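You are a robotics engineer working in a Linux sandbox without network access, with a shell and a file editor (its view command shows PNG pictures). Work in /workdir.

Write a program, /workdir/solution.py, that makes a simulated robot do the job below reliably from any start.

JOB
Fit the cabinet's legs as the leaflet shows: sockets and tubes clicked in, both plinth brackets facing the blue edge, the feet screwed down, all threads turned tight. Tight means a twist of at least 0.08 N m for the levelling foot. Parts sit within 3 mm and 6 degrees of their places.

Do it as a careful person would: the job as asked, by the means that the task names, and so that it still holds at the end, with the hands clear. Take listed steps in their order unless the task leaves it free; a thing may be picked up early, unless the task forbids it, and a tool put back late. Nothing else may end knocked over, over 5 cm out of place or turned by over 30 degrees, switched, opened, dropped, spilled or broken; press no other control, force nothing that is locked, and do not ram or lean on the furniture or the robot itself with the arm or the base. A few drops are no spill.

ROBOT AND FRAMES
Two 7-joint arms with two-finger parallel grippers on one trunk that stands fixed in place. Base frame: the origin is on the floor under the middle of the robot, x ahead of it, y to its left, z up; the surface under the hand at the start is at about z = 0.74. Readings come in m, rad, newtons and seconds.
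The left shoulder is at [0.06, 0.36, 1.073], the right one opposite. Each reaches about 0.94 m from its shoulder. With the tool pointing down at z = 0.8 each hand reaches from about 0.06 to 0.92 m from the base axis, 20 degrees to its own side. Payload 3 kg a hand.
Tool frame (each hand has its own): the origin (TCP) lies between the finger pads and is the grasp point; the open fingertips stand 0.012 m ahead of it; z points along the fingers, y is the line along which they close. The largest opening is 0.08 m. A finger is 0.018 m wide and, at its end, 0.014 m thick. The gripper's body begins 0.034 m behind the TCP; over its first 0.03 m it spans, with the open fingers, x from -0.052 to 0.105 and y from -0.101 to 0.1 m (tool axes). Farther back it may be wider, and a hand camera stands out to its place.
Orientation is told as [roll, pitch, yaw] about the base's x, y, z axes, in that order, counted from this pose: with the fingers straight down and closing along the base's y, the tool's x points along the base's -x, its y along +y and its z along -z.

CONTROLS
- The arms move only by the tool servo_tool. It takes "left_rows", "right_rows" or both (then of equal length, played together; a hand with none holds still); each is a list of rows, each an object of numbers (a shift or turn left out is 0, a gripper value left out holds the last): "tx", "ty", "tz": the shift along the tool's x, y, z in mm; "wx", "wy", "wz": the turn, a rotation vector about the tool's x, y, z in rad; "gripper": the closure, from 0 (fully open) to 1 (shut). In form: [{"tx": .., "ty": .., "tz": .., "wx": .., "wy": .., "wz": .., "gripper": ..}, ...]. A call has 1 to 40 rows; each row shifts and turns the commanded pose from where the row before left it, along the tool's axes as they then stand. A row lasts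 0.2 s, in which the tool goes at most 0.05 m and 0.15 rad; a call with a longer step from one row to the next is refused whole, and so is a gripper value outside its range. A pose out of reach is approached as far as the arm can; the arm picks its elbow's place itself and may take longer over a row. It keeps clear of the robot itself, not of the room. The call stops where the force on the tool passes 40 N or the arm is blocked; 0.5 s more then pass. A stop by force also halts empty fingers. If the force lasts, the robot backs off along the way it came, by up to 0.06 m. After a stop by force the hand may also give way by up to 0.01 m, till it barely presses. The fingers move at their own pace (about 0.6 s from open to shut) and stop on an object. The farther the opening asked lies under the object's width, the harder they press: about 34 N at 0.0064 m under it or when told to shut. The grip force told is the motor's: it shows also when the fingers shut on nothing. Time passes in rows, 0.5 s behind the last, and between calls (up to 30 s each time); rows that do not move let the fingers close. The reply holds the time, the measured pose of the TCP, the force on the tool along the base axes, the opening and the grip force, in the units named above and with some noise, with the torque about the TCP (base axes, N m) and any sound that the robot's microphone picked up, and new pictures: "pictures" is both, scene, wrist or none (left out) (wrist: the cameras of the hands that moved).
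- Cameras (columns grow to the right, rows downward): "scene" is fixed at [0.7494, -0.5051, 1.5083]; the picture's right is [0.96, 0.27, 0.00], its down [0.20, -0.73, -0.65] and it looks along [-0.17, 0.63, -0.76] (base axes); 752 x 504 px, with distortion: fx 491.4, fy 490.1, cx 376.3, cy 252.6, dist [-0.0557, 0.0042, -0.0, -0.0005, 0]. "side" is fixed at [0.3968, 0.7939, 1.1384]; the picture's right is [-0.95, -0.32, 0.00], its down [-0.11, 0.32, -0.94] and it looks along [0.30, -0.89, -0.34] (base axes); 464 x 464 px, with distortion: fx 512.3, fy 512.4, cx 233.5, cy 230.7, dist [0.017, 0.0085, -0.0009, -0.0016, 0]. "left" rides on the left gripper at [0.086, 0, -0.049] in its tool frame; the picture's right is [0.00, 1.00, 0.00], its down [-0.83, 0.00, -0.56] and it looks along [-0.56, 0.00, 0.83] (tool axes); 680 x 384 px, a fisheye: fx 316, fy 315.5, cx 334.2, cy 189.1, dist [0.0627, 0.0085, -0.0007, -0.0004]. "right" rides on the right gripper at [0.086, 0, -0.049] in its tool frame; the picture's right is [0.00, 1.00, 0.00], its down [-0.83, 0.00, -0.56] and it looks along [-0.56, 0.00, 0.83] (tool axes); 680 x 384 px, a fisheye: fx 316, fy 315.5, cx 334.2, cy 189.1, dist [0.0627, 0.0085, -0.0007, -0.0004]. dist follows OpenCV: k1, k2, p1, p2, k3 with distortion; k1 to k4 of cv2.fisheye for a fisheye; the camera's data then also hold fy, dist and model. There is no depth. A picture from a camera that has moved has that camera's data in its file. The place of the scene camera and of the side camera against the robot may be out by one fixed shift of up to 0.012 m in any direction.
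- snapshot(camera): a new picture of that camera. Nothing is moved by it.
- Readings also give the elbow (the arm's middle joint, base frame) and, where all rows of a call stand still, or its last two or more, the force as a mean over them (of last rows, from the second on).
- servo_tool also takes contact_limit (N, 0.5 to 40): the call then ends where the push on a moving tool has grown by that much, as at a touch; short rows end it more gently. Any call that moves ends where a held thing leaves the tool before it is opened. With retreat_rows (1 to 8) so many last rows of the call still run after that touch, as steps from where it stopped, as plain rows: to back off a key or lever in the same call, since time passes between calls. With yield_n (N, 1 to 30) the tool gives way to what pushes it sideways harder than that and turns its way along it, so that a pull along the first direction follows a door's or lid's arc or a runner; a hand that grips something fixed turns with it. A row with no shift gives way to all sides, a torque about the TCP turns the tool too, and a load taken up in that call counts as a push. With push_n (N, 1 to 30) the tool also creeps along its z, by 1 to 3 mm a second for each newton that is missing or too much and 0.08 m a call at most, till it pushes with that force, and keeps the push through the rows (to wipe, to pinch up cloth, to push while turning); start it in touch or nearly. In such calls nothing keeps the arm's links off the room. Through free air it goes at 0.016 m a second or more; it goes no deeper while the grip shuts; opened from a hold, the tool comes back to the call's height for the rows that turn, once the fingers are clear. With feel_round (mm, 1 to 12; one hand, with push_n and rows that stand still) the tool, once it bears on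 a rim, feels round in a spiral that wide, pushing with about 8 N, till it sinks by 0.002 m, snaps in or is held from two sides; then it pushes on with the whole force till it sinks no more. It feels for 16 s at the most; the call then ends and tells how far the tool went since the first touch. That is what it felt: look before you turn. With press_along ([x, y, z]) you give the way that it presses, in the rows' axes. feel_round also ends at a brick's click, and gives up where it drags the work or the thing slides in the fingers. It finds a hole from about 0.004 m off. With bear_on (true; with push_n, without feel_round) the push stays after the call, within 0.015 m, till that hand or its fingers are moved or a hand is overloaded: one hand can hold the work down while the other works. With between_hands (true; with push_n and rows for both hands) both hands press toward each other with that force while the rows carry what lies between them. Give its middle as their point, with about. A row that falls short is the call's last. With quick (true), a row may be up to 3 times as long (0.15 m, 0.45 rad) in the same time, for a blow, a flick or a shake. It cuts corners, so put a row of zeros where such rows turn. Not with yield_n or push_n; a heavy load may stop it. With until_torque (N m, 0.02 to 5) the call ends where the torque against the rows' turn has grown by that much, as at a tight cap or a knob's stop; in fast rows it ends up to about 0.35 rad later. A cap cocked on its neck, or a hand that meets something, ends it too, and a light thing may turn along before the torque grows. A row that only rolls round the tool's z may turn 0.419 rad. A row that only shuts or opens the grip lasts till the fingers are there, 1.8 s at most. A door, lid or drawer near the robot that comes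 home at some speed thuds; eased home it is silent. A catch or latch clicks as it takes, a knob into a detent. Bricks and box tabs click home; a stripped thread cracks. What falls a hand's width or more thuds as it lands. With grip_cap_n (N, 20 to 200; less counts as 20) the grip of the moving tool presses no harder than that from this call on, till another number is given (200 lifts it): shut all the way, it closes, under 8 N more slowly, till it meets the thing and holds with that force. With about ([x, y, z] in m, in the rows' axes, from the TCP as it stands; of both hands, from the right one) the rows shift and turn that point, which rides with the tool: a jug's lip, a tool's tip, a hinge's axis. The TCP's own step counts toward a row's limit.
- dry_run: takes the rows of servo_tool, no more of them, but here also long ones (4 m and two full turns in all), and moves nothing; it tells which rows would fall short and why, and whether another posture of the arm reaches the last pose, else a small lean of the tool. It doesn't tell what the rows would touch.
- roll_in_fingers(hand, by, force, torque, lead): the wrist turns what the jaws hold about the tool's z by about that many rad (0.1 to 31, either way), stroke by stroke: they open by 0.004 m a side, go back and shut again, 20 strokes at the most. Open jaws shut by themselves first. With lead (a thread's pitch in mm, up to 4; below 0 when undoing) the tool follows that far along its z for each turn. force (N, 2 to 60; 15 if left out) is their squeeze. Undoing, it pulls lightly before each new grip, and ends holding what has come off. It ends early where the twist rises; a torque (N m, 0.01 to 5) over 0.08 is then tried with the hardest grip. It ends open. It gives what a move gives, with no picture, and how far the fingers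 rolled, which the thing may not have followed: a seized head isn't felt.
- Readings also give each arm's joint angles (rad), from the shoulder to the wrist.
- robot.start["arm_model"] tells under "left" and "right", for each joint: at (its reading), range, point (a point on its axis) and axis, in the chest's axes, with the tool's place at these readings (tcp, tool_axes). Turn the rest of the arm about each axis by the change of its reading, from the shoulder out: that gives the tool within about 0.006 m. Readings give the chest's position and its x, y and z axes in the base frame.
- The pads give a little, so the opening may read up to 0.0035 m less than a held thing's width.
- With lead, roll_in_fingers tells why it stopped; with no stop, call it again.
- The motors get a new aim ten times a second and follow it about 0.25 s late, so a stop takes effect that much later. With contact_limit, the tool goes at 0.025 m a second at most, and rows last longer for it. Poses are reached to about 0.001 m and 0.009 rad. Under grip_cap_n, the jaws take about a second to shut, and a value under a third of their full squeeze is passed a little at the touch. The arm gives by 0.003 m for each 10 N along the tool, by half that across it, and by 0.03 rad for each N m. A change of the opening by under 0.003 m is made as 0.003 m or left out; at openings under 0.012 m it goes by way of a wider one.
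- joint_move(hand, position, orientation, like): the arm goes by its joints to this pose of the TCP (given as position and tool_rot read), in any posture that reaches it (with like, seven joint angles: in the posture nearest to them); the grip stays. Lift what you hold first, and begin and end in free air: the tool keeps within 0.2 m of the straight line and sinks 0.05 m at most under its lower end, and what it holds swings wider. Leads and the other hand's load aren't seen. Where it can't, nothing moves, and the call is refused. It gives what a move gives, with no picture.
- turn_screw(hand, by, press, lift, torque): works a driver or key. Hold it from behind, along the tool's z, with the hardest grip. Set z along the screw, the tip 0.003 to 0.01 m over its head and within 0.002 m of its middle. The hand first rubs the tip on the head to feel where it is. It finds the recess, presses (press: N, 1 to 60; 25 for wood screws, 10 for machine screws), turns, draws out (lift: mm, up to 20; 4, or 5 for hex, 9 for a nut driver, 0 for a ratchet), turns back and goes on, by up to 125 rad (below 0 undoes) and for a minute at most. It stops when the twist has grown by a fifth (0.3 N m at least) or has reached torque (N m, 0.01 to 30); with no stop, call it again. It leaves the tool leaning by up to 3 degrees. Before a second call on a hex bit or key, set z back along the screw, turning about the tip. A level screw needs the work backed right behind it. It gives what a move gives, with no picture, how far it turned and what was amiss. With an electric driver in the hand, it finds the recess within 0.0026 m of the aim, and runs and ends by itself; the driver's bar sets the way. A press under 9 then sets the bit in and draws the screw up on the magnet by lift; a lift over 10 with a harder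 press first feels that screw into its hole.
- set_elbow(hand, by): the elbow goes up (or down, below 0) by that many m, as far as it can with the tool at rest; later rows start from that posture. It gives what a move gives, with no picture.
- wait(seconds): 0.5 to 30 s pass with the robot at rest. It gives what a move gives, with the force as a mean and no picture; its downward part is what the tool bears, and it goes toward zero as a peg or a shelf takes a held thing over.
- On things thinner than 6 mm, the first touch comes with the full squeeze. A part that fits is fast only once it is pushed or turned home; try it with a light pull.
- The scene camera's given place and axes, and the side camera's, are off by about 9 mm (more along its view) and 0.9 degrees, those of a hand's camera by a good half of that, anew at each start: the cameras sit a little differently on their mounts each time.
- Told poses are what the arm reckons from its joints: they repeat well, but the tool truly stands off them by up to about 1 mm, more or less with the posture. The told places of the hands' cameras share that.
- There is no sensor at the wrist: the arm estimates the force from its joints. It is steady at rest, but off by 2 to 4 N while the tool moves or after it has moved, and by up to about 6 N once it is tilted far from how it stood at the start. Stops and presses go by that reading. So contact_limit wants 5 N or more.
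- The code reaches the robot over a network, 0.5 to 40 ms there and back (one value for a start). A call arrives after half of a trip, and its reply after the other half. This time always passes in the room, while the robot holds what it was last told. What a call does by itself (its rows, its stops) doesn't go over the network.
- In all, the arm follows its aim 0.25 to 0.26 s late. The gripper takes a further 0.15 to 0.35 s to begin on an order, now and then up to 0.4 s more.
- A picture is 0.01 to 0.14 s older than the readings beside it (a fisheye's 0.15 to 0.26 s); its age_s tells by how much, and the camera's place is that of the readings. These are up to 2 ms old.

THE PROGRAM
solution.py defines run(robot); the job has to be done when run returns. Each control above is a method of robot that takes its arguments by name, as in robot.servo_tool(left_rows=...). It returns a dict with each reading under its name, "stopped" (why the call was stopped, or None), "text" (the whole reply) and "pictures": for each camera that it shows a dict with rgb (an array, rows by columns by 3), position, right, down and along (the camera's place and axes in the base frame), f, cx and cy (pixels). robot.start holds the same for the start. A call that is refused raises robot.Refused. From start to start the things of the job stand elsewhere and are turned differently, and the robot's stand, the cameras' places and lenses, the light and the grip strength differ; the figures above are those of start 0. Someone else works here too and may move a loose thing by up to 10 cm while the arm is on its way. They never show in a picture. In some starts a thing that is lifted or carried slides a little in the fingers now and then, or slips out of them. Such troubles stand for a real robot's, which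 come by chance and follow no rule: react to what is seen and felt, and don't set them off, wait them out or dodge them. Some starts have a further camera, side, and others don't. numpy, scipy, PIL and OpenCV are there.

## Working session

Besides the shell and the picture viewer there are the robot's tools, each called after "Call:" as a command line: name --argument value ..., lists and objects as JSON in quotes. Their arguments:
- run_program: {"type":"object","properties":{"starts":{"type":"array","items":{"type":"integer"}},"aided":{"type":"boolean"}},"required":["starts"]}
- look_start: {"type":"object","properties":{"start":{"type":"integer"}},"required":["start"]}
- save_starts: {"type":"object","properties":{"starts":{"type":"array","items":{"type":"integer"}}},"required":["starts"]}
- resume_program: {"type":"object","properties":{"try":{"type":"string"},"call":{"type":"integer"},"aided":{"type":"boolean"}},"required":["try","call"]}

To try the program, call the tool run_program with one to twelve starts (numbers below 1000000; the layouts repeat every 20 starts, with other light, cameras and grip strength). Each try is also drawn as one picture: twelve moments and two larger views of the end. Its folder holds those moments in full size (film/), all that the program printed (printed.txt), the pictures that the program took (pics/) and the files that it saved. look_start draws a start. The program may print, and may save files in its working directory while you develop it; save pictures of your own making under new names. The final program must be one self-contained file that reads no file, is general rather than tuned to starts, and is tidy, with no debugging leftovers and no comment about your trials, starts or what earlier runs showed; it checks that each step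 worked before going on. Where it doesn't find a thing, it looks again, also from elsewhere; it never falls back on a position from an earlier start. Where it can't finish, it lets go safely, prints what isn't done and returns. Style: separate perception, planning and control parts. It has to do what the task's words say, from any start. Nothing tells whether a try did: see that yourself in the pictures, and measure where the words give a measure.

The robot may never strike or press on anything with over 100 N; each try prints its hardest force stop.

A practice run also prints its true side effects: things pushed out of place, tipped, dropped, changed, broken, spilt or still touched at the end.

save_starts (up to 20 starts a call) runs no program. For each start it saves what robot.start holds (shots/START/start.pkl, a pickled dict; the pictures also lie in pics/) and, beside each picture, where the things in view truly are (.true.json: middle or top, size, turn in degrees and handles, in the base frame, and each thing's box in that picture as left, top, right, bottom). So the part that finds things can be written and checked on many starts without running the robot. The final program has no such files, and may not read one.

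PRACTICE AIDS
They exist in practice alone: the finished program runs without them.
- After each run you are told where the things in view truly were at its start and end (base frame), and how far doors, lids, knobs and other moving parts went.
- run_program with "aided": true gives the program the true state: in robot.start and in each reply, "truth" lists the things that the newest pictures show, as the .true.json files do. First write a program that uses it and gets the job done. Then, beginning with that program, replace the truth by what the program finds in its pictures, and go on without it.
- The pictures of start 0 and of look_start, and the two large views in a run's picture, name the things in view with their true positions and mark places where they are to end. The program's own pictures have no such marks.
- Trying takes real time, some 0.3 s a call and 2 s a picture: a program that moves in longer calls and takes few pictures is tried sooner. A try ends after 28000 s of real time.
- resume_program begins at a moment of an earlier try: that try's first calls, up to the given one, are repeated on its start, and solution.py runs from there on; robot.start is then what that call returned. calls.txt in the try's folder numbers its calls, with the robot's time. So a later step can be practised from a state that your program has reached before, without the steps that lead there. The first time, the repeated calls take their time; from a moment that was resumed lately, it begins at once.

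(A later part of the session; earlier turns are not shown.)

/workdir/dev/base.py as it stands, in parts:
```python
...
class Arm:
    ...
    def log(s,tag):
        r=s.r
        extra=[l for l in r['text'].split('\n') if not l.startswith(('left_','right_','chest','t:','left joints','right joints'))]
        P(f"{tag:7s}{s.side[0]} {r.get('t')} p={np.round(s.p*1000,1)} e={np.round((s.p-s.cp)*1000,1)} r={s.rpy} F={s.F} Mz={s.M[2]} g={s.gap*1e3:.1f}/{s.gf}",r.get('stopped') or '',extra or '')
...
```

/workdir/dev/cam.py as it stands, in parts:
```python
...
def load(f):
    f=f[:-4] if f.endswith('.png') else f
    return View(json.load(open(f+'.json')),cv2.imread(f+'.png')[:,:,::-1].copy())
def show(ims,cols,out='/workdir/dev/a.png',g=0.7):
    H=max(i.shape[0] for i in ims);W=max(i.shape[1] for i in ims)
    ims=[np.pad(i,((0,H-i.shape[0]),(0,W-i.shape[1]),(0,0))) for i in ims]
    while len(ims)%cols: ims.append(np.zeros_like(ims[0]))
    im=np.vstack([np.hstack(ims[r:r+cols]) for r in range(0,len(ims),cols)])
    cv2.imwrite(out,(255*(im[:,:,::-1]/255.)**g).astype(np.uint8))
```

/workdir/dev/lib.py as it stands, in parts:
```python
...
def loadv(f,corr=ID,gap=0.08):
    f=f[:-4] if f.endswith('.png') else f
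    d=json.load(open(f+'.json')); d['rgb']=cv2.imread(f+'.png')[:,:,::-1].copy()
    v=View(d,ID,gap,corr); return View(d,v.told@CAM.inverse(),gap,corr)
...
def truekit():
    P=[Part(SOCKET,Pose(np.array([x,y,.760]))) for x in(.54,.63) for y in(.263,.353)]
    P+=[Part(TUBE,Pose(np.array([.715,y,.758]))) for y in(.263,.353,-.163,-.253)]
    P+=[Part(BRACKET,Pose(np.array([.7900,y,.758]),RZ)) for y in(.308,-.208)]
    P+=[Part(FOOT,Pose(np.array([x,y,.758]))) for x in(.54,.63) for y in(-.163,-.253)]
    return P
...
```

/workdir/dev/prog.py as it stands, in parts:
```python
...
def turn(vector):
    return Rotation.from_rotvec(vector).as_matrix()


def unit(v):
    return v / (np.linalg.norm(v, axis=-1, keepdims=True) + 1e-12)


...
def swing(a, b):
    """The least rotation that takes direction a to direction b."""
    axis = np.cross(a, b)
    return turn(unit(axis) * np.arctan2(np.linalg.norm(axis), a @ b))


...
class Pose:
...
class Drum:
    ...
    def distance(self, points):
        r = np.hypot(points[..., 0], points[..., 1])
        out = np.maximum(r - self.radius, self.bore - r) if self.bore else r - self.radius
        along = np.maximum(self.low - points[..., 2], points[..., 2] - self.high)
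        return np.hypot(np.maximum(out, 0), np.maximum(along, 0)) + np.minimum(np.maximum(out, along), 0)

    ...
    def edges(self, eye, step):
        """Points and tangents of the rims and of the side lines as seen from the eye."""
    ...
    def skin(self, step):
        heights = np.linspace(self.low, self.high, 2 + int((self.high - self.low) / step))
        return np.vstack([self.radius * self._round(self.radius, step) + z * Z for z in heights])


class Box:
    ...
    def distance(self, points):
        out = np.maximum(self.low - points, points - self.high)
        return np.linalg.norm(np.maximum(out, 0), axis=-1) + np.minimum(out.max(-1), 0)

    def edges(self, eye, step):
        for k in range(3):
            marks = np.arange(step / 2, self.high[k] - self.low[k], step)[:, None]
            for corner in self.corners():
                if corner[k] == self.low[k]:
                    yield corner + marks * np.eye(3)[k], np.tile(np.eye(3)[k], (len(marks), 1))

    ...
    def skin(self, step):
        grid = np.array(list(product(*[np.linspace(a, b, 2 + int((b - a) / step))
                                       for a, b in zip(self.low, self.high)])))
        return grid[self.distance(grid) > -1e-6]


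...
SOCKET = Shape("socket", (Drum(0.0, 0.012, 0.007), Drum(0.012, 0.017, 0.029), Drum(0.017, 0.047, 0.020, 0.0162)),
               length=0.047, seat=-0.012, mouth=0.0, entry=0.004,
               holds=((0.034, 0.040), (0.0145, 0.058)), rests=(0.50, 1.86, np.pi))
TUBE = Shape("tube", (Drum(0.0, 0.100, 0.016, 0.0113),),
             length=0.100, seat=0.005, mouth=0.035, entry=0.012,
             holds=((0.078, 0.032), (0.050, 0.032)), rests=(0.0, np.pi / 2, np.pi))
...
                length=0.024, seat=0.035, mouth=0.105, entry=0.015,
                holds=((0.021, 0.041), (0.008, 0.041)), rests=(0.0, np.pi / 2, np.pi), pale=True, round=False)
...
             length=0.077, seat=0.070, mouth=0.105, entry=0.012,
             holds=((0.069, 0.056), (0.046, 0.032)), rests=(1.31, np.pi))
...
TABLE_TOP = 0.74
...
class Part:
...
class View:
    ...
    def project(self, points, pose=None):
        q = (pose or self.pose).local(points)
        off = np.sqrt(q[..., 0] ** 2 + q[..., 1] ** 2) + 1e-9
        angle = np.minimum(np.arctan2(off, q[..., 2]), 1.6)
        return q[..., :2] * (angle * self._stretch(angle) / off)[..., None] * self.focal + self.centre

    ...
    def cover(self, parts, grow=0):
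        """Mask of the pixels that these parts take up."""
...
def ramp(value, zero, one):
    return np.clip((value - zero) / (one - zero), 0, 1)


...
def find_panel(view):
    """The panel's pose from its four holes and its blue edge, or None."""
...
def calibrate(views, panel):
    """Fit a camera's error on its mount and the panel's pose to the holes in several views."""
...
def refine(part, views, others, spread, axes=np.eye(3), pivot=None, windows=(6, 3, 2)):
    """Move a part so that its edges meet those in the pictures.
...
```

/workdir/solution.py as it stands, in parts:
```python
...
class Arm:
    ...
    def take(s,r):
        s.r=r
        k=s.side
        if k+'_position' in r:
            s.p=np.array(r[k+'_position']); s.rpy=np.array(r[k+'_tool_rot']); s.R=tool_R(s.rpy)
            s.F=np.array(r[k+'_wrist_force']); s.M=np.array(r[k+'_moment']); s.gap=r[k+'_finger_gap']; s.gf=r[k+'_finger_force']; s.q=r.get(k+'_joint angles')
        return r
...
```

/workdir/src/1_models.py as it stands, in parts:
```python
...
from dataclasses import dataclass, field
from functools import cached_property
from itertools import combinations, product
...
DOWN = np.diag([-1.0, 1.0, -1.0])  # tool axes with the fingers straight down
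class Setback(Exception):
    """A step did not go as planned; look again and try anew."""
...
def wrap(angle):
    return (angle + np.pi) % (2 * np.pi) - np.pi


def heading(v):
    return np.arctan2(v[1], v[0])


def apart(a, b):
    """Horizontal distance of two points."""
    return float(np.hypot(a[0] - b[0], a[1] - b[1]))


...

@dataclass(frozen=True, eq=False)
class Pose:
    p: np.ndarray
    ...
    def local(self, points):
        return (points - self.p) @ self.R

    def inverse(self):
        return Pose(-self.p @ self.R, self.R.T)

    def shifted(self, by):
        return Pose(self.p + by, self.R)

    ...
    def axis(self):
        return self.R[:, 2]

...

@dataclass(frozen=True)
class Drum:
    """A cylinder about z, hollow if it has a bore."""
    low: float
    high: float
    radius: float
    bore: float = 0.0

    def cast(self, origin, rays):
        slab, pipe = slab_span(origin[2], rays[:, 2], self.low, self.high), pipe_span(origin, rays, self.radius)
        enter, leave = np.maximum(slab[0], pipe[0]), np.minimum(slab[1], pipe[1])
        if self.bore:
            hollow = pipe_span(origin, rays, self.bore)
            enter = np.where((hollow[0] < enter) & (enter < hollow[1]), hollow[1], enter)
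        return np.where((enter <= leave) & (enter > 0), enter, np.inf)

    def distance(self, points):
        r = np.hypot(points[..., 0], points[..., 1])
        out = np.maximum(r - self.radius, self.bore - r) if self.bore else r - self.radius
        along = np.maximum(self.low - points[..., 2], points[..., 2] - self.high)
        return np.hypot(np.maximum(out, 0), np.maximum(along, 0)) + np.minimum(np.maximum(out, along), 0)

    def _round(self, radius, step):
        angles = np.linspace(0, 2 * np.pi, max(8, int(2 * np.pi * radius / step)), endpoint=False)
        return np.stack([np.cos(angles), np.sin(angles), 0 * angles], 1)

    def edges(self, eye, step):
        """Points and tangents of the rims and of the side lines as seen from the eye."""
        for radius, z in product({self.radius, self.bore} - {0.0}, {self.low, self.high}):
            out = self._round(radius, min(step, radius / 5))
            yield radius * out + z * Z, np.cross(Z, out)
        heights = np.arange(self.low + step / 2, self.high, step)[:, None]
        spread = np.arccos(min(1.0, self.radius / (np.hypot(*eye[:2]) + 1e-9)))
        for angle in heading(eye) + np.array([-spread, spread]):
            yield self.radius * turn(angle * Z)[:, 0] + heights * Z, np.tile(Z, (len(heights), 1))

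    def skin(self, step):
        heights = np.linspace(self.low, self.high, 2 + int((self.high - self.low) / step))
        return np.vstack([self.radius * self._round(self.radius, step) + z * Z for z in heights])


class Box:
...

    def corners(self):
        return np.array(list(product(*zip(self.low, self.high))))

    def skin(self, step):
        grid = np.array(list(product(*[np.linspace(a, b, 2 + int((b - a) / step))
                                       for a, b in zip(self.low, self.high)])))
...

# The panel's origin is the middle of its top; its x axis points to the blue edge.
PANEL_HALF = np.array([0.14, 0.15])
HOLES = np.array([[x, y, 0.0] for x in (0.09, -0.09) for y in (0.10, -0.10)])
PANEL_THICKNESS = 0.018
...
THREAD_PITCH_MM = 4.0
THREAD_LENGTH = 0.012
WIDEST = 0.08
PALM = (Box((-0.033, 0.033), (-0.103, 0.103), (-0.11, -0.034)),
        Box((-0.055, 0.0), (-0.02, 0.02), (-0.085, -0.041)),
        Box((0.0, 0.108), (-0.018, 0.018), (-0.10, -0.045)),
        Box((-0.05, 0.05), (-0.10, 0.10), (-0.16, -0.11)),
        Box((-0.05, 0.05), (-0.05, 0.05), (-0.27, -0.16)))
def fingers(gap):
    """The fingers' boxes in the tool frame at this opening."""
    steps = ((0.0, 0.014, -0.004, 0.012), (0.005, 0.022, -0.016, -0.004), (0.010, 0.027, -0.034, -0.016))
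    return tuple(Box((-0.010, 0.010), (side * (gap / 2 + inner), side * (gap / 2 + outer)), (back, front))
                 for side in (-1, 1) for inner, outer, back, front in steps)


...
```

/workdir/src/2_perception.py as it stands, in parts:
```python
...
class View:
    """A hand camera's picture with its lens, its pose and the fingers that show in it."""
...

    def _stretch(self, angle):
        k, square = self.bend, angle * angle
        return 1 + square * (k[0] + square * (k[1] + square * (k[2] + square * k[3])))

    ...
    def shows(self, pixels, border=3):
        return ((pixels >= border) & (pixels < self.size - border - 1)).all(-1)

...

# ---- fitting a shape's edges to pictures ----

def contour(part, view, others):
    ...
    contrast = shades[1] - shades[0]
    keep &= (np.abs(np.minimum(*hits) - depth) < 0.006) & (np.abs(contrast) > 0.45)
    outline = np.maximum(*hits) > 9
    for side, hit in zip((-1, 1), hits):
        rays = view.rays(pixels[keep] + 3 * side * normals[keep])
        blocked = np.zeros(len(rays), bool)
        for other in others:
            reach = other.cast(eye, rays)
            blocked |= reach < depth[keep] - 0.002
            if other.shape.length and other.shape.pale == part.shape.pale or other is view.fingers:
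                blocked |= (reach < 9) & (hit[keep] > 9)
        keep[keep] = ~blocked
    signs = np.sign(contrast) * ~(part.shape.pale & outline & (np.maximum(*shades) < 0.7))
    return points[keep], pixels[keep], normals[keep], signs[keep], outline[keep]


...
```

View /workdir/dev/a.png

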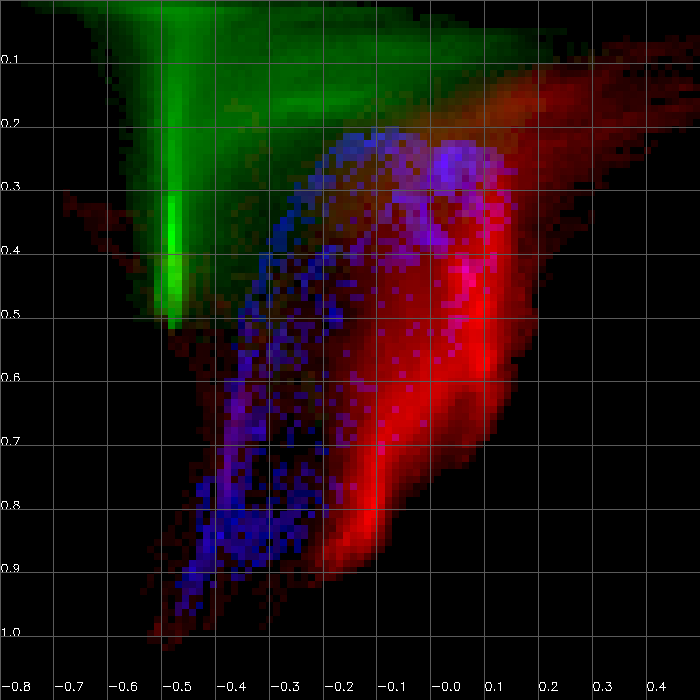

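```bash
cd /workdir; cat > src/3_search.py <<'E'


# ---- searching for parts ----

def evidence(view, pale):
    """Per pixel, from 0 to 1, how much it looks like a dark part, or like a pale part's lit edge."""
    red, green, blue = np.moveaxis(cv2.GaussianBlur(view.rgb, (0, 0), 0.8), 2, 0)
    warmth = np.log((red + 0.03) / (blue + 0.03))
    middling = (green > 0.3) & (green < 0.85)
    warmth -= np.percentile(warmth[middling], 75) if middling.any() else 0.6
    if pale:
        rise = blue - cv2.erode(blue, np.ones((7, 7), np.uint8))
        return ramp(warmth, -0.17, -0.30) * ramp(green, 0.42, 0.55) * ramp(rise, 0.06, 0.16)
    limit = np.interp(green, (0.05, 0.1, 0.2, 0.3, 0.52, 0.62), (0.5, 0.15, -0.08, -0.25, -0.36, -0.9))
    return ramp(limit - warmth, -0.06, 0.06) * ramp(warmth, -1.0, -0.8)


class Volume:
    """A grid round a place: how well all views agree that each cell holds an unknown part."""
    CELL = 0.003

    def __init__(self, views, known, centre, pale):
        self.low = np.array([centre[0] - 0.25, centre[1] - 0.25, TABLE_TOP - 0.015])
        size = np.ceil(np.array([0.5, 0.5, 0.24]) / self.CELL).astype(int)
        cells = self.low + self.CELL * np.moveaxis(np.indices(size), 0, -1).reshape(size[0], -1, 3)
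        total, seen = np.full(cells.shape[:2], 0.2, np.float32), np.ones(cells.shape[:2], np.float32)
        for view in views:
            free = (~view.cover(known + [view.fingers], 2)).astype(np.float32)
            layers = np.dstack([evidence(view, pale).astype(np.float32) * free, free])
            looked = cv2.remap(layers, view.project(cells).astype(np.float32), None, cv2.INTER_LINEAR)
            total += looked[..., 0]
            seen += looked[..., 1]
        self.sharp = ((total / np.maximum(seen, 3.5)) ** 2).reshape(size)
        self.soft = ndimage.gaussian_filter(self.sharp, 0.004 / self.CELL)

    def at(self, points, sharp):
        index = np.round((points - self.low) / self.CELL).astype(int)
        flat = np.ravel_multi_index(np.moveaxis(index, -1, 0), self.sharp.shape, mode="clip")
        return (self.sharp if sharp else self.soft).ravel()[flat]

    def lumps(self, most):
        """Middles of part-sized lumps, the clearest first."""
        coarse, cell = self.soft[::2, ::2, ::2], 2 * self.CELL
        lump = ndimage.gaussian_filter(coarse, 0.010 / cell) - ndimage.gaussian_filter(coarse, 0.025 / cell)
        lump[..., :4] = 0
        peaks = np.argwhere((lump == ndimage.maximum_filter(lump, 7)) & (lump > 0.01))
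        return self.low + cell * peaks[np.argsort(-lump[tuple(peaks.T)])[:most]]


def probes(shape):
    """Points about the shape's middle where a volume should be full, and where it should be empty."""
    chance = np.random.default_rng(0)
    if shape.pale:
        full = np.vstack([points for solid in shape.solids for points, _ in solid.edges(Z, 0.004)])
        around = full + 0.008 * unit(chance.normal(size=full.shape))
    else:
        full = shape.skin[np.abs(shape.distance(shape.skin)) < 1e-4]
        full = full - 0.002 * unit(full * (1, 1, 0))
        around = np.vstack([full + 0.010 * unit(full * (1, 1, 0)), full + 0.008 * Z, full - 0.008 * Z])
    around = around[shape.distance(around) > 0.005]
    return [chance.permutation(points)[:count] - shape.length / 2 * Z for points, count in ((full, 110), (around, 60))]


def swarm(shape, volume, centre, axis, play):
    """The pose near a place, with its axis within play of the given one, that best fills the volume."""
    chance, (full, empty) = np.random.default_rng(1), probes(shape)
    count, kept = (2400, 60) if shape.pale else (600, 30)

    def jolt(size):
        return turn(chance.normal(size=(count, 3)) * size)

    middles = centre + chance.uniform(-0.03, 0.03, (count, 3))
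    turns = jolt(play) @ swing(Z, axis) @ turn(chance.uniform(-np.pi, np.pi, (count, 1)) * Z)
    for stage, stride in enumerate(0.009 * 0.72 ** np.arange(8)):
        arms = [points @ turns.transpose(0, 2, 1) for points in (full, empty)]
        filled, beside = (volume.at(middles[:, None] + arm, stage > 3) for arm in arms)
        heights = arms[0][..., 2] - arms[0][..., 2].min(1, keepdims=True)
        weights = (heights > 0.012) + 1e-3 if shape.pale else np.ones_like(heights)
        scores = (filled * weights).sum(1) / weights.sum(1) - 0.6 * beside.mean(1)
        scores[middles[:, 2] + arms[0][..., 2].min(1) < TABLE_TOP - 0.008] = -1
        order = np.argsort(-scores)[:kept]
        best = Pose(middles[order[0]], turns[order[0]]) @ Pose(-shape.length / 2 * Z), scores[order[0]]
        parents = np.resize(order, count)
        middles = middles[parents] + chance.normal(size=(count, 3)) * stride
        turns = jolt(stride * 40 * np.array([play > 0, play > 0, 1])) @ turns[parents]
    return best


def look_for(shape, volume, centre, views, others, fallen):
    """The best fit of a shape to a lump, standing or in any pose, with the share of outline borne out."""
    axes = [unit(np.array(v, float)) for v in product((-1, 0, 1), repeat=3) if sum(map(abs, v)) in (1, 3)]
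    guesses = [swarm(shape, volume, centre, axis, 0.35 * fallen) for axis in (axes if fallen else [Z])]
    guesses.sort(key=lambda guess: -guess[1])
    spread = [0.01] * 3 + [0.2 * fallen] * 2 + [0.2]
    fits = [refine(Part(shape, pose), views, others, spread, windows=(8, 5, 3, 2))
            for pose, score in guesses[:5] if score > 0.05]
    pose, support = max(fits, key=lambda fit: fit[1], default=(None, 0.0))
    return Part(shape, pose), support


def find_parts(views, known, furniture, wanted, centre):
    """Parts near a place beyond the known ones; wanted tells how many of each shape are missing."""
    found, wanted = [], dict(wanted)
    for fallen, pale in product((False, True), (False, True)):
        if not any(count for shape, count in wanted.items() if shape.pale == pale):
            continue
        volume = Volume(views, known + found, centre, pale)
        for lump in volume.lumps(4 if fallen else 24):
            if any(part.distance(lump) < 0.010 or np.linalg.norm(part.middle - lump) < 0.02 for part in found):
                continue
            fits = [look_for(shape, volume, lump, views, known + found + furniture, fallen)
                    for shape, count in wanted.items() if count and shape.pale == pale]
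            part, support = max(fits, key=lambda fit: fit[1], default=(None, 0.0))
            if support > 0.55 and all(other.distance(part.points).min() > -0.004 for other in known + found):
                found.append(part)
                wanted[part.shape] -= 1
    return found
E
cd dev; cat > t8.py <<'E'
from lib import *
import prog
K=truekit()
olf=prog.look_for
def lf(shape,volume,centre,views,others,fallen):
    t=time.time(); r=olf(shape,volume,centre,views,others,fallen); print('  ',shape.name[:4],int(fallen),(centre*1e3).round(),None if r[0].pose is None else (r[0].pose.p*1e3).round(),round(r[1],2),round(time.time()-t,1)); return r
prog.look_for=lf
for side,y,w in(('left',.3,{SOCKET:4,TUBE:2,BRACKET:1,FOOT:0}),('right',-.2,{SOCKET:0,TUBE:2,BRACKET:1,FOOT:4})):
    V=[loadv(f) for f in sorted(glob.glob(f'/workdir/runs/004_start0/pics/*_{side}.png'))[1:]]
    c,p=calibrate(V,find_panel(loadv(f'/workdir/runs/004_start0/pics/000_{side}')))
    t=time.time(); F=find_parts(V[:7],[],[],w,[.665,y]); print(len(F),time.time()-t)
E
python3 t8.py
```

```text
   sock 0 [625. 254. 791.] [630. 262. 759.] 0.99 0.1
   tube 0 [625. 254. 791.] [629. 251. 730.] 0.26 0.1
   sock 0 [625. 344. 791.] [630. 352. 759.] 0.98 0.1
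   tube 0 [625. 344. 791.] [628. 344. 732.] 0.2 0.1
   sock 0 [715. 260. 839.] [721. 265. 800.] 0.17 0.1
   tube 0 [715. 260. 839.] [715. 262. 757.] 0.93 0.1
   sock 0 [715. 350. 839.] [713. 354. 808.] 0.25 0.1
   tube 0 [715. 350. 839.] [715. 352. 757.] 0.97 0.1
   sock 0 [547. 350. 785.] [540. 352. 759.] 0.99 0.1
   sock 0 [547. 254. 797.] [540. 262. 759.] 0.99 0.1
   brac 0 [913. 152. 809.] [933. 128. 791.] 0.22 0.2
   brac 0 [757. 146. 773.] [786. 175. 760.] 0.1 0.2
   brac 0 [913. 104. 803.] [925. 128. 792.] 0.26 0.2
   brac 0 [889. 176. 773.] [924. 137. 786.] 0.23 0.2
   brac 0 [799. 194. 773.] [824. 177. 752.] 0.2 0.2
   brac 0 [913. 176. 869.] [933. 204. 841.] 0.18 0.2
   brac 0 [913. 110. 857.] [940. 102. 843.] 0.31 0.2
   brac 0 [775. 308. 779.] [789. 307. 758.] 0.92 0.2
7 5.160910606384277
   tube 0 [ 631. -156.  827.] [ 622. -159.  760.] 0.26 0.1
   foot 0 [ 631. -156.  827.] [ 632. -162.  758.] 0.6 0.1
   tube 0 [ 631. -252.  827.] [ 631. -252.  758.] 0.2 0.1
   foot 0 [ 631. -252.  827.] [ 632. -252.  757.] 0.69 0.1
   tube 0 [ 721. -162.  833.] [ 717. -162.  757.] 0.93 0.1
   foot 0 [ 721. -162.  833.] [ 716. -162.  764.] 0.23 0.1
   tube 0 [ 547. -156.  827.] [ 548. -171.  749.] 0.11 0.1
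   foot 0 [ 547. -156.  827.] [ 542. -161.  757.] 0.63 0.1
   tube 0 [ 715. -252.  839.] [ 717. -252.  757.] 0.83 0.1
   foot 0 [ 715. -252.  839.] [ 716. -251.  774.] 0.25 0.1
   foot 0 [ 547. -252.  821.] [ 542. -252.  756.] 0.67 0.1
   brac 0 [ 913. -180.  863.] [ 941. -152.  840.] 0.36 0.2
   brac 0 [913. -90. 869.] [ 936. -109.  842.] 0.36 0.2
   brac 0 [ 913. -132.  863.] [ 938. -109.  842.] 0.32 0.2
   brac 0 [757. -48. 773.] [773. -79. 761.] 0.12 0.2
   brac 0 [ 877. -198.  755.] [ 881. -158.  736.] 0.28 0.2
   brac 0 [877. -96. 755.] [ 879. -105.  739.] 0.32 0.2
   brac 0 [913. -54. 797.] [935.  -6. 799.] 0.22 0.2
   brac 0 [ 871. -156.  755.] [ 879. -106.  738.] 0.31 0.2
   brac 0 [913. -30. 815.] [955.  -8. 806.] 0.12 0.2
   brac 0 [877. -24. 755.] [919. -39. 778.] 0.32 0.2
   brac 0 [ 829. -132.  905.] [ 929. -102.  845.] 0.4 0.2
   brac 0 [799. -90. 773.] [825. -76. 752.] 0.24 0.2
   brac 0 [913.  36. 833.] [942. -11. 805.] 0.2 0.2
   brac 0 [787.  48. 881.] [828.  65. 844.] 0.28 0.2
   brac 0 [ 787. -216.  773.] [ 792. -207.  758.] 0.97 0.2
7 6.431570768356323
```

```bash
cd /workdir; python3 - <<'E'
s=open('src/1_models.py').read()
a=s.index('@dataclass(frozen=True, eq=False)\nclass Shape'); b=s.index("# The panel's origin")
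s=s[:a]+'''@dataclass(frozen=True)
class Hold:
    """A place to grip a part, in its own frame."""
    point: tuple
    width: float
    depth: float = 0.003   # how far ahead of the TCP that point lies
    rolls: tuple = ()      # the turns about the part's axis that suit; any if none are given


@dataclass(frozen=True, eq=False)
class Shape:
    """A kind of thing. Its origin is the middle of its lower end as fitted, z its axis."""
    name: str
    solids: tuple
    length: float = 0.0
    seat: float = 0.0      # height of the origin over the panel when fitted
    mouth: float = 0.0     # height over the panel of the rim that it has to pass
    entry: float = 0.0     # how far past that rim it is led before it may be let go
    holds: tuple = ()      # the usual one first
    rests: tuple = ()      # tilts at which it may be let go on a flat top
    pale: bool = False     # light grey, else dark grey
    round: bool = True

    def cast(self, origin, rays):
        return np.min([solid.cast(origin, rays) for solid in self.solids], axis=0)

    def distance(self, points):
        return np.min([solid.distance(points) for solid in self.solids], axis=0)

    @cached_property
    def skin(self):
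        return np.vstack([solid.skin(0.008) for solid in self.solids])

    @cached_property
    def corners(self):
        return np.vstack([solid.corners() for solid in self.solids])


HOLE = Shape("hole", (Drum(-0.0001, 0.0, 0.0075),))
SOCKET = Shape("socket", (Drum(0.0, 0.012, 0.007), Drum(0.012, 0.017, 0.029), Drum(0.017, 0.047, 0.020, 0.0162)),
               length=0.047, seat=-0.012, mouth=0.0, entry=0.003, rests=(0.5, 0.8, 1.86, 2.1),
               holds=(Hold((0, 0, 0.032), 0.040), Hold((0, 0, 0.0145), 0.058)))
TUBE = Shape("tube", (Drum(0.0, 0.100, 0.016, 0.0113),),
             length=0.100, seat=0.005, mouth=0.035, entry=0.007, rests=(0.0, np.pi / 2),
             holds=(Hold((0, 0, 0.076), 0.032), Hold((0, 0, 0.050), 0.032)))
BRACKET = Shape("bracket", (Drum(0.0, 0.016, 0.0204, 0.0165), Box((0.0195, 0.0244), (-0.022, 0.022), (0.0, 0.024))),
                length=0.024, seat=0.035, mouth=0.105, entry=0.010, rests=(0.0, 0.3, 0.6, np.pi / 2, 1.85),
                holds=(Hold((0, 0, 0.010), 0.041, 0.010, (0, np.pi)),
                       Hold((0.002, 0, 0.010), 0.045, 0.008, (-np.pi / 2, np.pi / 2)),
                       Hold((0.022, 0, 0.015), 0.044, 0.007, (0, np.pi))), pale=True, round=False)
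FOOT = Shape("foot", (Drum(0.0, 0.035, 0.0105), Drum(0.035, 0.063, 0.016), Drum(0.063, 0.0765, 0.0274)),
             length=0.0765, seat=0.070, mouth=0.105, entry=0.010, rests=(1.31, 1.6, 1.85),
             holds=(Hold((0, 0, 0.069), 0.056, 0.001), Hold((0, 0, 0.046), 0.032)))
KIT = {SOCKET: 4, TUBE: 4, BRACKET: 2, FOOT: 4}  # in the leaflet's order

'''+s[b:]
s=s.replace('''    def skin(self, step):
        heights = np.linspace''','''    def corners(self):
        return np.array(list(product(*[(-self.radius, self.radius)] * 2, (self.low, self.high))))

    def skin(self, step):
        heights = np.linspace''')
s=s.replace("from functools import cached_property","from functools import cached_property, lru_cache")
open('src/1_models.py','w').write(s)
s=open('src/2_perception.py').read()
s=s.replace("blocked |= reach < depth[keep] - 0.002","blocked |= reach < depth[keep] - 0.005")
open('src/2_perception.py','w').write(s)
E
cat > src/4_planning.py <<'E'


# ======================================================================================
# Planning: what stands where, how to grip it, where to take it and by which way
# ======================================================================================

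MOST_LEAN = np.radians(56)   # of the hand from straight down
MARGINS = (0.012, 0.004)     # room for the hand: wished for, and the least
BACK_OFF = 0.06              # from where a grip is approached, and a part is held over its place


@dataclass(eq=False)
class Leg:
    name: str
    base: np.ndarray         # middle of its hole at the panel's top
    needs: list              # the shapes that it gets, in order
    fitted: list = field(default_factory=list)


class Scene:
    """What is known of the panel, the parts and the things round them."""

    def __init__(self, panel):
        self.panel = panel
        self.legs = [Leg(f"leg {i + 1}", panel(hole), [s for s in KIT if s is not BRACKET or hole[0] > 0])
                     for i, hole in enumerate(HOLES)]
        self.loose = []
        self.furniture = []
        self.furnish()

    def furnish(self):
        """Model what carries the kit from where its parts stand, and keep off the leaflet behind it."""
        def block(half, top, pose):
            return Part(Shape("furniture", (Box((-half[0], half[0]), (-half[1], half[1]), (top - 0.1, top)),)), pose)

        spots = [self.panel.local(part.pose.p)[:2] for part in self.loose]
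        low = np.min([-PANEL_HALF - 0.03] + [spot - 0.045 for spot in spots], axis=0)
        high = np.max([PANEL_HALF + 0.03] + [spot + 0.045 for spot in spots], axis=0)
        slope = turn(-0.9 * Y)
        behind = self.panel.p + 0.17 * X - 2 * PANEL_THICKNESS * Z + slope @ (0.2 * X)
        self.furniture = [block((2, 2), 0, Pose(TABLE_TOP * Z)),
                          block((high - low) / 2, -PANEL_THICKNESS, self.panel @ Pose(np.r_[(low + high) / 2, 0])),
                          block(PANEL_HALF + 0.018, -0.006, self.panel),
                          block(PANEL_HALF, 0, self.panel),
                          block((0.2, 0.26), 0, Pose(behind, slope))]
        stands = {SOCKET: (0.045, 0.012), FOOT: (0.045, 0.022), TUBE: (0.008, 0.016)}
        for part in self.loose:
            if part.shape in stands and part.pose.tilt < 0.1:
                half, top = stands[part.shape]
                self.furniture.append(block((half, half), top, Pose(part.pose.p, self.panel.R)))

    def place(self, shape, leg, height=None):
        """The pose of a shape on a leg's axis: as fitted, or at this height over the panel."""
        return Pose(leg.base + (shape.seat if height is None else height) * Z, self.panel.R)

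    def stack(self, leg):
        return [Part(shape, self.place(shape, leg)) for shape in leg.fitted]

    def parts(self, without=None):
        return ([part for part in self.loose if part is not without]
                + [part for leg in self.legs for part in self.stack(leg)])

    def obstacles(self, without=None):
        return self.parts(without) + self.furniture

    def missing(self):
        there = [part.shape for part in self.parts()]
        return {shape: count - there.count(shape) for shape, count in KIT.items()}

    def entered(self, shape, leg):
        """The loose part of this shape that already stands in its place on the leg, if any."""
        for part in self.loose:
            if (part.shape is shape and part.pose.tilt < 0.2 and apart(part.pose.p, leg.base) < 0.005
                    and part.pose.p[2] < leg.base[2] + shape.mouth - 0.0015):
                return part
        return None

    def free(self, shape):
        taken = [self.entered(shape, leg) for leg in self.legs if shape in leg.needs and shape not in leg.fitted]
        return [part for part in self.loose if part.shape is shape and part not in taken]


def lean(tool):
    return np.pi - tool.tilt


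def wrist(tool, shoulder):
    """About where the arm's wrist joint is when the tool stands so."""
    inward = (shoulder - tool.p) * (1, 1, 0)
    return tool.p - 0.207 * tool.axis + 0.088 * unit(inward - (inward @ tool.axis) * tool.axis)


@lru_cache(maxsize=None)
def hand_points(gap_mm):
    """Points on the hand, and a factor on their distances: the fingers may pass closer."""
    tips = np.vstack([box.skin(0.007) for box in fingers(gap_mm / 1000)])
    palm = np.vstack([box.skin(0.016) for box in PALM])
    return np.vstack([tips, palm]), np.r_[np.full(len(tips), 3.0), np.ones(len(palm))]


def room(arm, tool, gap, obstacles, load=None):
    """The least distance of the hand, and of a load given in its frame, from the obstacles."""
    points, factors = hand_points(round(gap * 1000))
    if load is not None:
        points, factors = np.vstack([points, load.points]), np.r_[factors, np.ones(len(load.shape.skin))]
    points, joint, least = tool(points), wrist(tool, arm.shoulder), 0.03
    for obstacle in obstacles:
        corners = obstacle.pose(obstacle.shape.corners)
        low, high = corners.min(0) - 0.03, corners.max(0) + 0.03
        near = np.flatnonzero(points[:, 2] < high[2])
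        near = near[((points[near] > low) & (points[near] < high)).all(1)]
        if len(near):
            least = min(least, (obstacle.distance(points[near]) * factors[near]).min())
        if joint[2] - 0.065 < high[2]:
            least = min(least, obstacle.distance(joint) - 0.065)
    return least


def backed(tool, by):
    return tool.shifted(-by * tool.axis)


def clear(arm, tool, gap, obstacles, margin):
    """Whether the arm can come to this pose, and leave it, along the fingers."""
    return (arm.may_reach(tool) and arm.may_reach(backed(tool, BACK_OFF))
            and all(room(arm, backed(tool, by), gap, obstacles) > margin for by in np.linspace(0, BACK_OFF, 4)))


def route(arm, goal, gap, obstacles, load=None):
    """Poses that lead up, across at the least safe height, and down to the goal."""
    for top in max(arm.pose.p[2], goal.p[2]) + np.arange(0, 0.3, 0.015):
        start, end = (pose.shifted((top - pose.p[2]) * Z) for pose in (arm.pose, goal))
        across = arm.between(start, end)
        if all(room(arm, pose, gap, obstacles, load) > 0.018 for pose in across):
            return [leg for leg, length in (([start], top - arm.pose.p[2]), (across, 1), ([goal], top - goal.p[2]))
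                    if length > 0.002]
    raise Setback("no free way for the hand")


@dataclass
class Grip:
    arm: "Arm"
    part: Part
    hold: Pose       # of the tool, in the part's frame
    width: float
    cost: float

    @property
    def tool(self):
        return self.part.pose @ self.hold

    @property
    def opening(self):
        return min(WIDEST, self.width + 0.022)

    def fits(self, scene, margin):
        """Whether only the pads would touch the part, and nothing else is in the way."""
        return (room(self.arm, self.tool, self.width + 0.003, [self.part]) > 0.001
                and clear(self.arm, self.tool, self.opening, scene.obstacles(self.part), margin))


def grips(part, arms):
    """The ways to grip a part, with a cost for being askew or awkward."""
    level, found = heading(part.pose.R[2]), []
    skews = [s for s in np.radians(np.arange(-180, 180, 15)) if abs(abs(s) - part.pose.tilt) <= MOST_LEAN]
    for rank, spot in enumerate(part.shape.holds):
        for roll, skew in product(spot.rolls or level + np.radians(np.arange(0, 360, 15)), skews):
            axes = turn(roll * Z) @ turn(skew * Y) @ DOWN
            hold = Pose(np.array(spot.point) - spot.depth * axes[:, 2], axes)
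            tool = part.pose @ hold
            cost = skew ** 2 + lean(tool) ** 2 + 0.4 * rank + 2 * abs(tool.R[2, 1]) + 0.5 * (abs(skew) > 0.01)
            found += [Grip(arm, part, hold, spot.width, cost + arm.strain(tool))
                      for arm in arms if lean(tool) <= MOST_LEAN and arm.may_reach(tool)]
    return found


def cheapest(options):
    return sorted(options, key=lambda option: option.cost)


def plan_fitting(scene, arms, shape, leg):
    """A grip on a free part that also suits leading it into the leg, with the part's axes there."""
    options = [grip for part in scene.free(shape) for grip in grips(part, arms) if grip.hold.tilt >= np.pi - MOST_LEAN]
    for grip in options:
        grip.cost += 0.5 * apart(grip.part.pose.p, leg.base)
    entered = scene.place(shape, leg, shape.mouth - shape.entry - 0.003)
    over = (shape.mouth + BACK_OFF - entered.p[2] + leg.base[2]) * Z
    turns = [turn(angle * Z) for angle in np.radians(np.arange(0, 360, 15 if shape.round else 360))]
    own = scene.stack(leg)
    for margin, grip in product(MARGINS, cheapest(options)):
        arm = grip.arm
        goals = [Pose(entered.p, R @ entered.R) for R in turns]
        goals = [g for g in goals if arm.may_reach(g @ grip.hold) and arm.may_reach((g @ grip.hold).shifted(over))]
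        if not goals or not grip.fits(scene, margin):
            continue
        rest = [o for o in scene.obstacles(grip.part) if apart(o.pose.p, leg.base) > 1e-6]
        goals.sort(key=lambda g: arm.strain(g @ grip.hold) + 0.05 * abs(arm.yaw(g @ grip.hold) - arm.yaw(grip.tool)))
        for goal in goals:
            tool = goal @ grip.hold
            deepest = tool.shifted(-min(0.02, entered.p[2] - leg.base[2] - shape.seat) * Z)
            if (room(arm, tool, grip.width, own) > 0.002 and clear(arm, deepest, grip.opening, rest, margin)
                    and arm.reaches([backed(grip.tool, BACK_OFF), grip.tool, tool.shifted(over), deepest])):
                return grip, goal.R
    return None


def plan_setting_down(scene, arms, shape, leg):
    """A grip and a pose on the panel that leave a part more upright, or within the right arm's reach."""
    spots = sorted((np.array([x, y, 0.0]) for x, y in product(np.arange(-0.09, 0.1, 0.045), repeat=2)),
                   key=np.linalg.norm)
    spots = [spot for spot in scene.panel(np.array(spots)) if min(apart(spot, g.base) for g in scene.legs) > 0.08]
    fitters = [arm for arm in arms if arm.may_reach(arm.facing(leg.base + 0.1 * Z))]
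    options = []
    for part in scene.free(shape):
        stranded = not any(arm.may_reach(arm.facing(part.middle)) for arm in fitters)
        for grip, tilt in product(grips(part, arms), shape.rests):
            hinge = unit(np.cross(Z, part.pose.axis)) if part.pose.tilt > 0.05 else grip.tool.R[:, 1]
            axes = turn((tilt - part.pose.tilt) * hinge) @ part.pose.R
            leaning = lean(Pose(0 * Z, axes) @ grip.hold)
            if (stranded or tilt < part.pose.tilt - 0.4) and leaning <= MOST_LEAN:
                options.append((3 * tilt + leaning ** 2 + grip.cost, grip, axes))
    options.sort(key=lambda option: option[0])
    for margin, (_, grip, axes) in product(MARGINS, options):
        arm, obstacles = grip.arm, scene.obstacles(grip.part)
        lying = Pose(-axes @ (shape.length / 2 * Z), axes)
        lying = lying.shifted(-lying(shape.skin)[:, 2].min() * Z)
        on_panel = (lying @ grip.hold).shifted(scene.panel.p)
        if room(arm, on_panel, grip.opening, scene.furniture[3:4]) <= margin or not grip.fits(scene, margin):
            continue
        goals = [Pose(spot, turn(angle * Z)) @ lying for spot in spots for angle in np.radians(np.arange(0, 360, 30))]
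        goals.sort(key=lambda g: arm.strain(g @ grip.hold) + 3 * apart(g.p, scene.panel.p))
        for goal in goals:
            tool = goal @ grip.hold
            if (all(other.distance(goal(shape.skin)).min() > 0.02 for other in scene.parts(grip.part))
                    and clear(arm, tool, grip.opening, obstacles, margin)
                    and arm.reaches([backed(grip.tool, BACK_OFF), grip.tool, tool.shifted(BACK_OFF * Z), tool])):
                return grip, goal
    return None


def plan_grip(scene, arms, part, straight):
    """A grip on a part where it stands; straight asks for the usual one, along its axis."""
    options = [grip for grip in grips(part, arms) if not straight or grip.hold.tilt > np.pi - 0.01]
    for grip in options:
        grip.cost += apart(grip.arm.pose.p, part.pose.p) + 0.2 * abs(grip.arm.yaw(grip.tool) - grip.arm.yaw(grip.arm.pose))
    for margin, grip in product(MARGINS, cheapest(options)):
        if grip.fits(scene, margin) and grip.arm.reaches([backed(grip.tool, BACK_OFF), grip.tool]):
            return grip
    raise Setback(f"no room to work on the {part.shape.name}")


def next_leg(scene, arms, shape, legs):
    """The leg to go on with: one whose part is already in, else the one with the least choice."""
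    def choice(leg):
        able = [arm for arm in arms if arm.may_reach(arm.facing(leg.base + 0.1 * Z))]
        return sum(arm.may_reach(arm.facing(part.middle)) for arm in able for part in scene.free(shape))

    return min(legs, key=lambda leg: (scene.entered(shape, leg) is None, choice(leg), leg.base[1]))
E
cat > src/5_control.py <<'E'


# ======================================================================================
# Control: one arm's moves, grips and pictures
# ======================================================================================

class Arm:
    """One arm. Its poses are the told ones plus an offset, which makes both arms agree."""

    def __init__(self, robot, side):
        self.robot, self.side = robot, side
        model = robot.start["arm_model"][side]
        joints = np.array(model["point"]) + robot.start["chest position"]
        self.shoulder = joints[0]
        self.span = np.linalg.norm(joints[3] - joints[0]) + np.linalg.norm(joints[5] - joints[3]) - 0.012
        sense = -np.sign(np.dot(model["axis"][6], model["tool_axes"][2]))
        self.yaw_middle = sense * np.mean(model["range"][6])
        self.yaw_play = np.ptp(model["range"][6]) / 2 - 0.25
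        self.offset = np.zeros(3)
        self.correction = Pose(np.zeros(3))
        self.clicked = False
        self.holding = False
        self._read(robot.start)
        self.first_view = self._view(robot.start)
        self.camera = self.pose.inverse() @ self.first_view.told

    def _read(self, reply):
        turned = Rotation.from_euler("xyz", reply[f"{self.side}_tool_rot"]).as_matrix()
        self.pose = Pose(np.array(reply[f"{self.side}_position"]) + self.offset, turned @ DOWN)
        self.gap = reply[f"{self.side}_finger_gap"]
        self.clicked |= any(sound in str(reply.get("heard")) for sound in ("snap", "click"))
        return reply

    def _view(self, reply):
        picture = dict(reply["pictures"][self.side])
        picture["position"] = np.array(picture["position"]) + self.offset
        return View(picture, self.pose, self.gap, self.correction)

    def set_offset(self, offset):
        self.pose = self.pose.shifted(offset - self.offset)
        self.offset = offset

    # ---- what the arm can do ----

    def bearing(self, point):
        return heading(point - self.shoulder)

    def facing(self, point):
        """The pose with the fingers straight down at a point and the camera toward the shoulder."""
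        return Pose(point, turn(self.bearing(point) * Z) @ DOWN)

    def yaw(self, tool):
        """The hand's turn about the vertical, counted on through the last joint's range."""
        middle = self.bearing(tool.p) + self.yaw_middle
        return middle + wrap(heading((swing(tool.axis, -Z) @ tool.R @ DOWN)[:, 0]) - middle)

    def may_reach(self, tool):
        return (0.25 < np.linalg.norm(wrist(tool, self.shoulder) - self.shoulder) < self.span
                and abs(self.yaw(tool) - self.bearing(tool.p) - self.yaw_middle) < self.yaw_play)

    def strain(self, tool):
        """A small cost for a hand that is turned far or stretched far."""
        stretch = np.linalg.norm(wrist(tool, self.shoulder) - self.shoulder) / self.span
        return 0.05 * (self.yaw(tool) - self.bearing(tool.p)) ** 2 + 0.3 * stretch ** 8

    def between(self, start, end, step=0.04, twist=0.14):
        """Poses from start to end, turning the way round that the last joint allows."""
        yaws = self.yaw(start), self.yaw(end)
        leans = [Rotation.from_matrix(swing(-Z, pose.axis)).as_rotvec() for pose in (start, end)]
        angle = abs(yaws[1] - yaws[0]) + np.linalg.norm(leans[1] - leans[0])
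        count = int(np.ceil(max(np.linalg.norm(end.p - start.p) / step, angle / twist, 1)))
        return [Pose((1 - s) * start.p + s * end.p,
                     turn((1 - s) * leans[0] + s * leans[1]) @ turn(((1 - s) * yaws[0] + s * yaws[1]) * Z) @ DOWN)
                for s in np.linspace(0, 1, count + 1)]

    def _rows(self, stretches, step, twist=0.14):
        """Rows through each stretch of poses, with a rest after each so that no corner is cut."""
        rows, last = [], self.pose
        for stretch in stretches:
            for goal in stretch:
                for pose in self.between(last, goal, step * 1.001, twist * 1.02)[1:]:
                    change = last.inverse() @ pose
                    values = np.r_[change.p * 1000, Rotation.from_matrix(change.R).as_rotvec()]
                    if np.abs(values).max() > 1e-6:
                        rows.append(dict(zip(("tx", "ty", "tz", "wx", "wy", "wz"), map(float, values))))
                    last = pose
            rows.append({})
        return rows

    def reaches(self, poses):
        """Ask the robot whether it gets through these poses."""
        rows = [row for row in self._rows([poses], 0.5, 1.0) if row]
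        try:
            return "every row is in reach" in self.robot.dry_run(**{f"{self.side}_rows": rows})["text"]
        except self.robot.Refused:
            return False

    # ---- moving ----

    def _call(self, control, **arguments):
        try:
            reply = self._read(control(**arguments))
        except self.robot.Refused as refusal:
            raise Setback(f"a move was refused: {refusal}") from refusal
        if "left the tool" in str(reply["stopped"]):
            self.holding = False
            raise Setback("the part slipped out of the fingers")
        return reply

    def _servo(self, rows, **options):
        return self._call(self.robot.servo_tool, **{f"{self.side}_rows": rows}, **options)

    def travel(self, stretches, step=0.04, gap=None, look=False):
        """Move through free air; with look, come to rest and give the camera's view."""
        rows = self._rows(stretches, step) + [{}] * look
        if gap is not None:
            rows[0] = dict(rows[0], gripper=1 - gap / WIDEST)
        for first in range(0, len(rows), 40):
            last = first + 40 >= len(rows)
            reply = self._servo(rows[first:first + 40], **({"pictures": "wrist"} if look and last else {}))
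            if reply["stopped"]:
                raise Setback(f"the {self.side} arm was stopped on its way")
        return self._view(reply) if look else None

    def go(self, goal, step=0.04, **options):
        return self.travel([[goal]], step, **options)

    def settle_at(self, goal, step=0.015):
        """Go to a pose and take out what is left of the error."""
        self.go(goal, step)
        for _ in range(2):
            if apart(self.pose.p, goal.p) > 0.0006:
                self.go(goal)

    def creep(self, goal, limit=8):
        """Go slowly, ending at a touch; tells whether the way was free."""
        return not self._servo(self._rows([[goal]], 0.005), contact_limit=limit)["stopped"]

    def set_gap(self, gap):
        self._servo([{"gripper": 1 - gap / WIDEST}])
        self.holding = False

    def close_on(self, width):
        self._servo([{"gripper": 1.0}])
        self.holding = -0.006 < self.gap - width < 0.005
        if not self.holding:
            raise Setback(f"the fingers shut to {self.gap * 1000:.0f} mm instead of {width * 1000:.0f} mm")

    def _down(self):
        return [float(v) for v in self.pose.R.T @ -Z]

    def feel_in(self):
        """Lower the held part lightly, feeling round for the opening if it lands on the rim."""
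        self._servo([{}] * 3, push_n=8, feel_round=4, press_along=self._down())

    def push(self, force):
        """Press straight down, giving way to the sides."""
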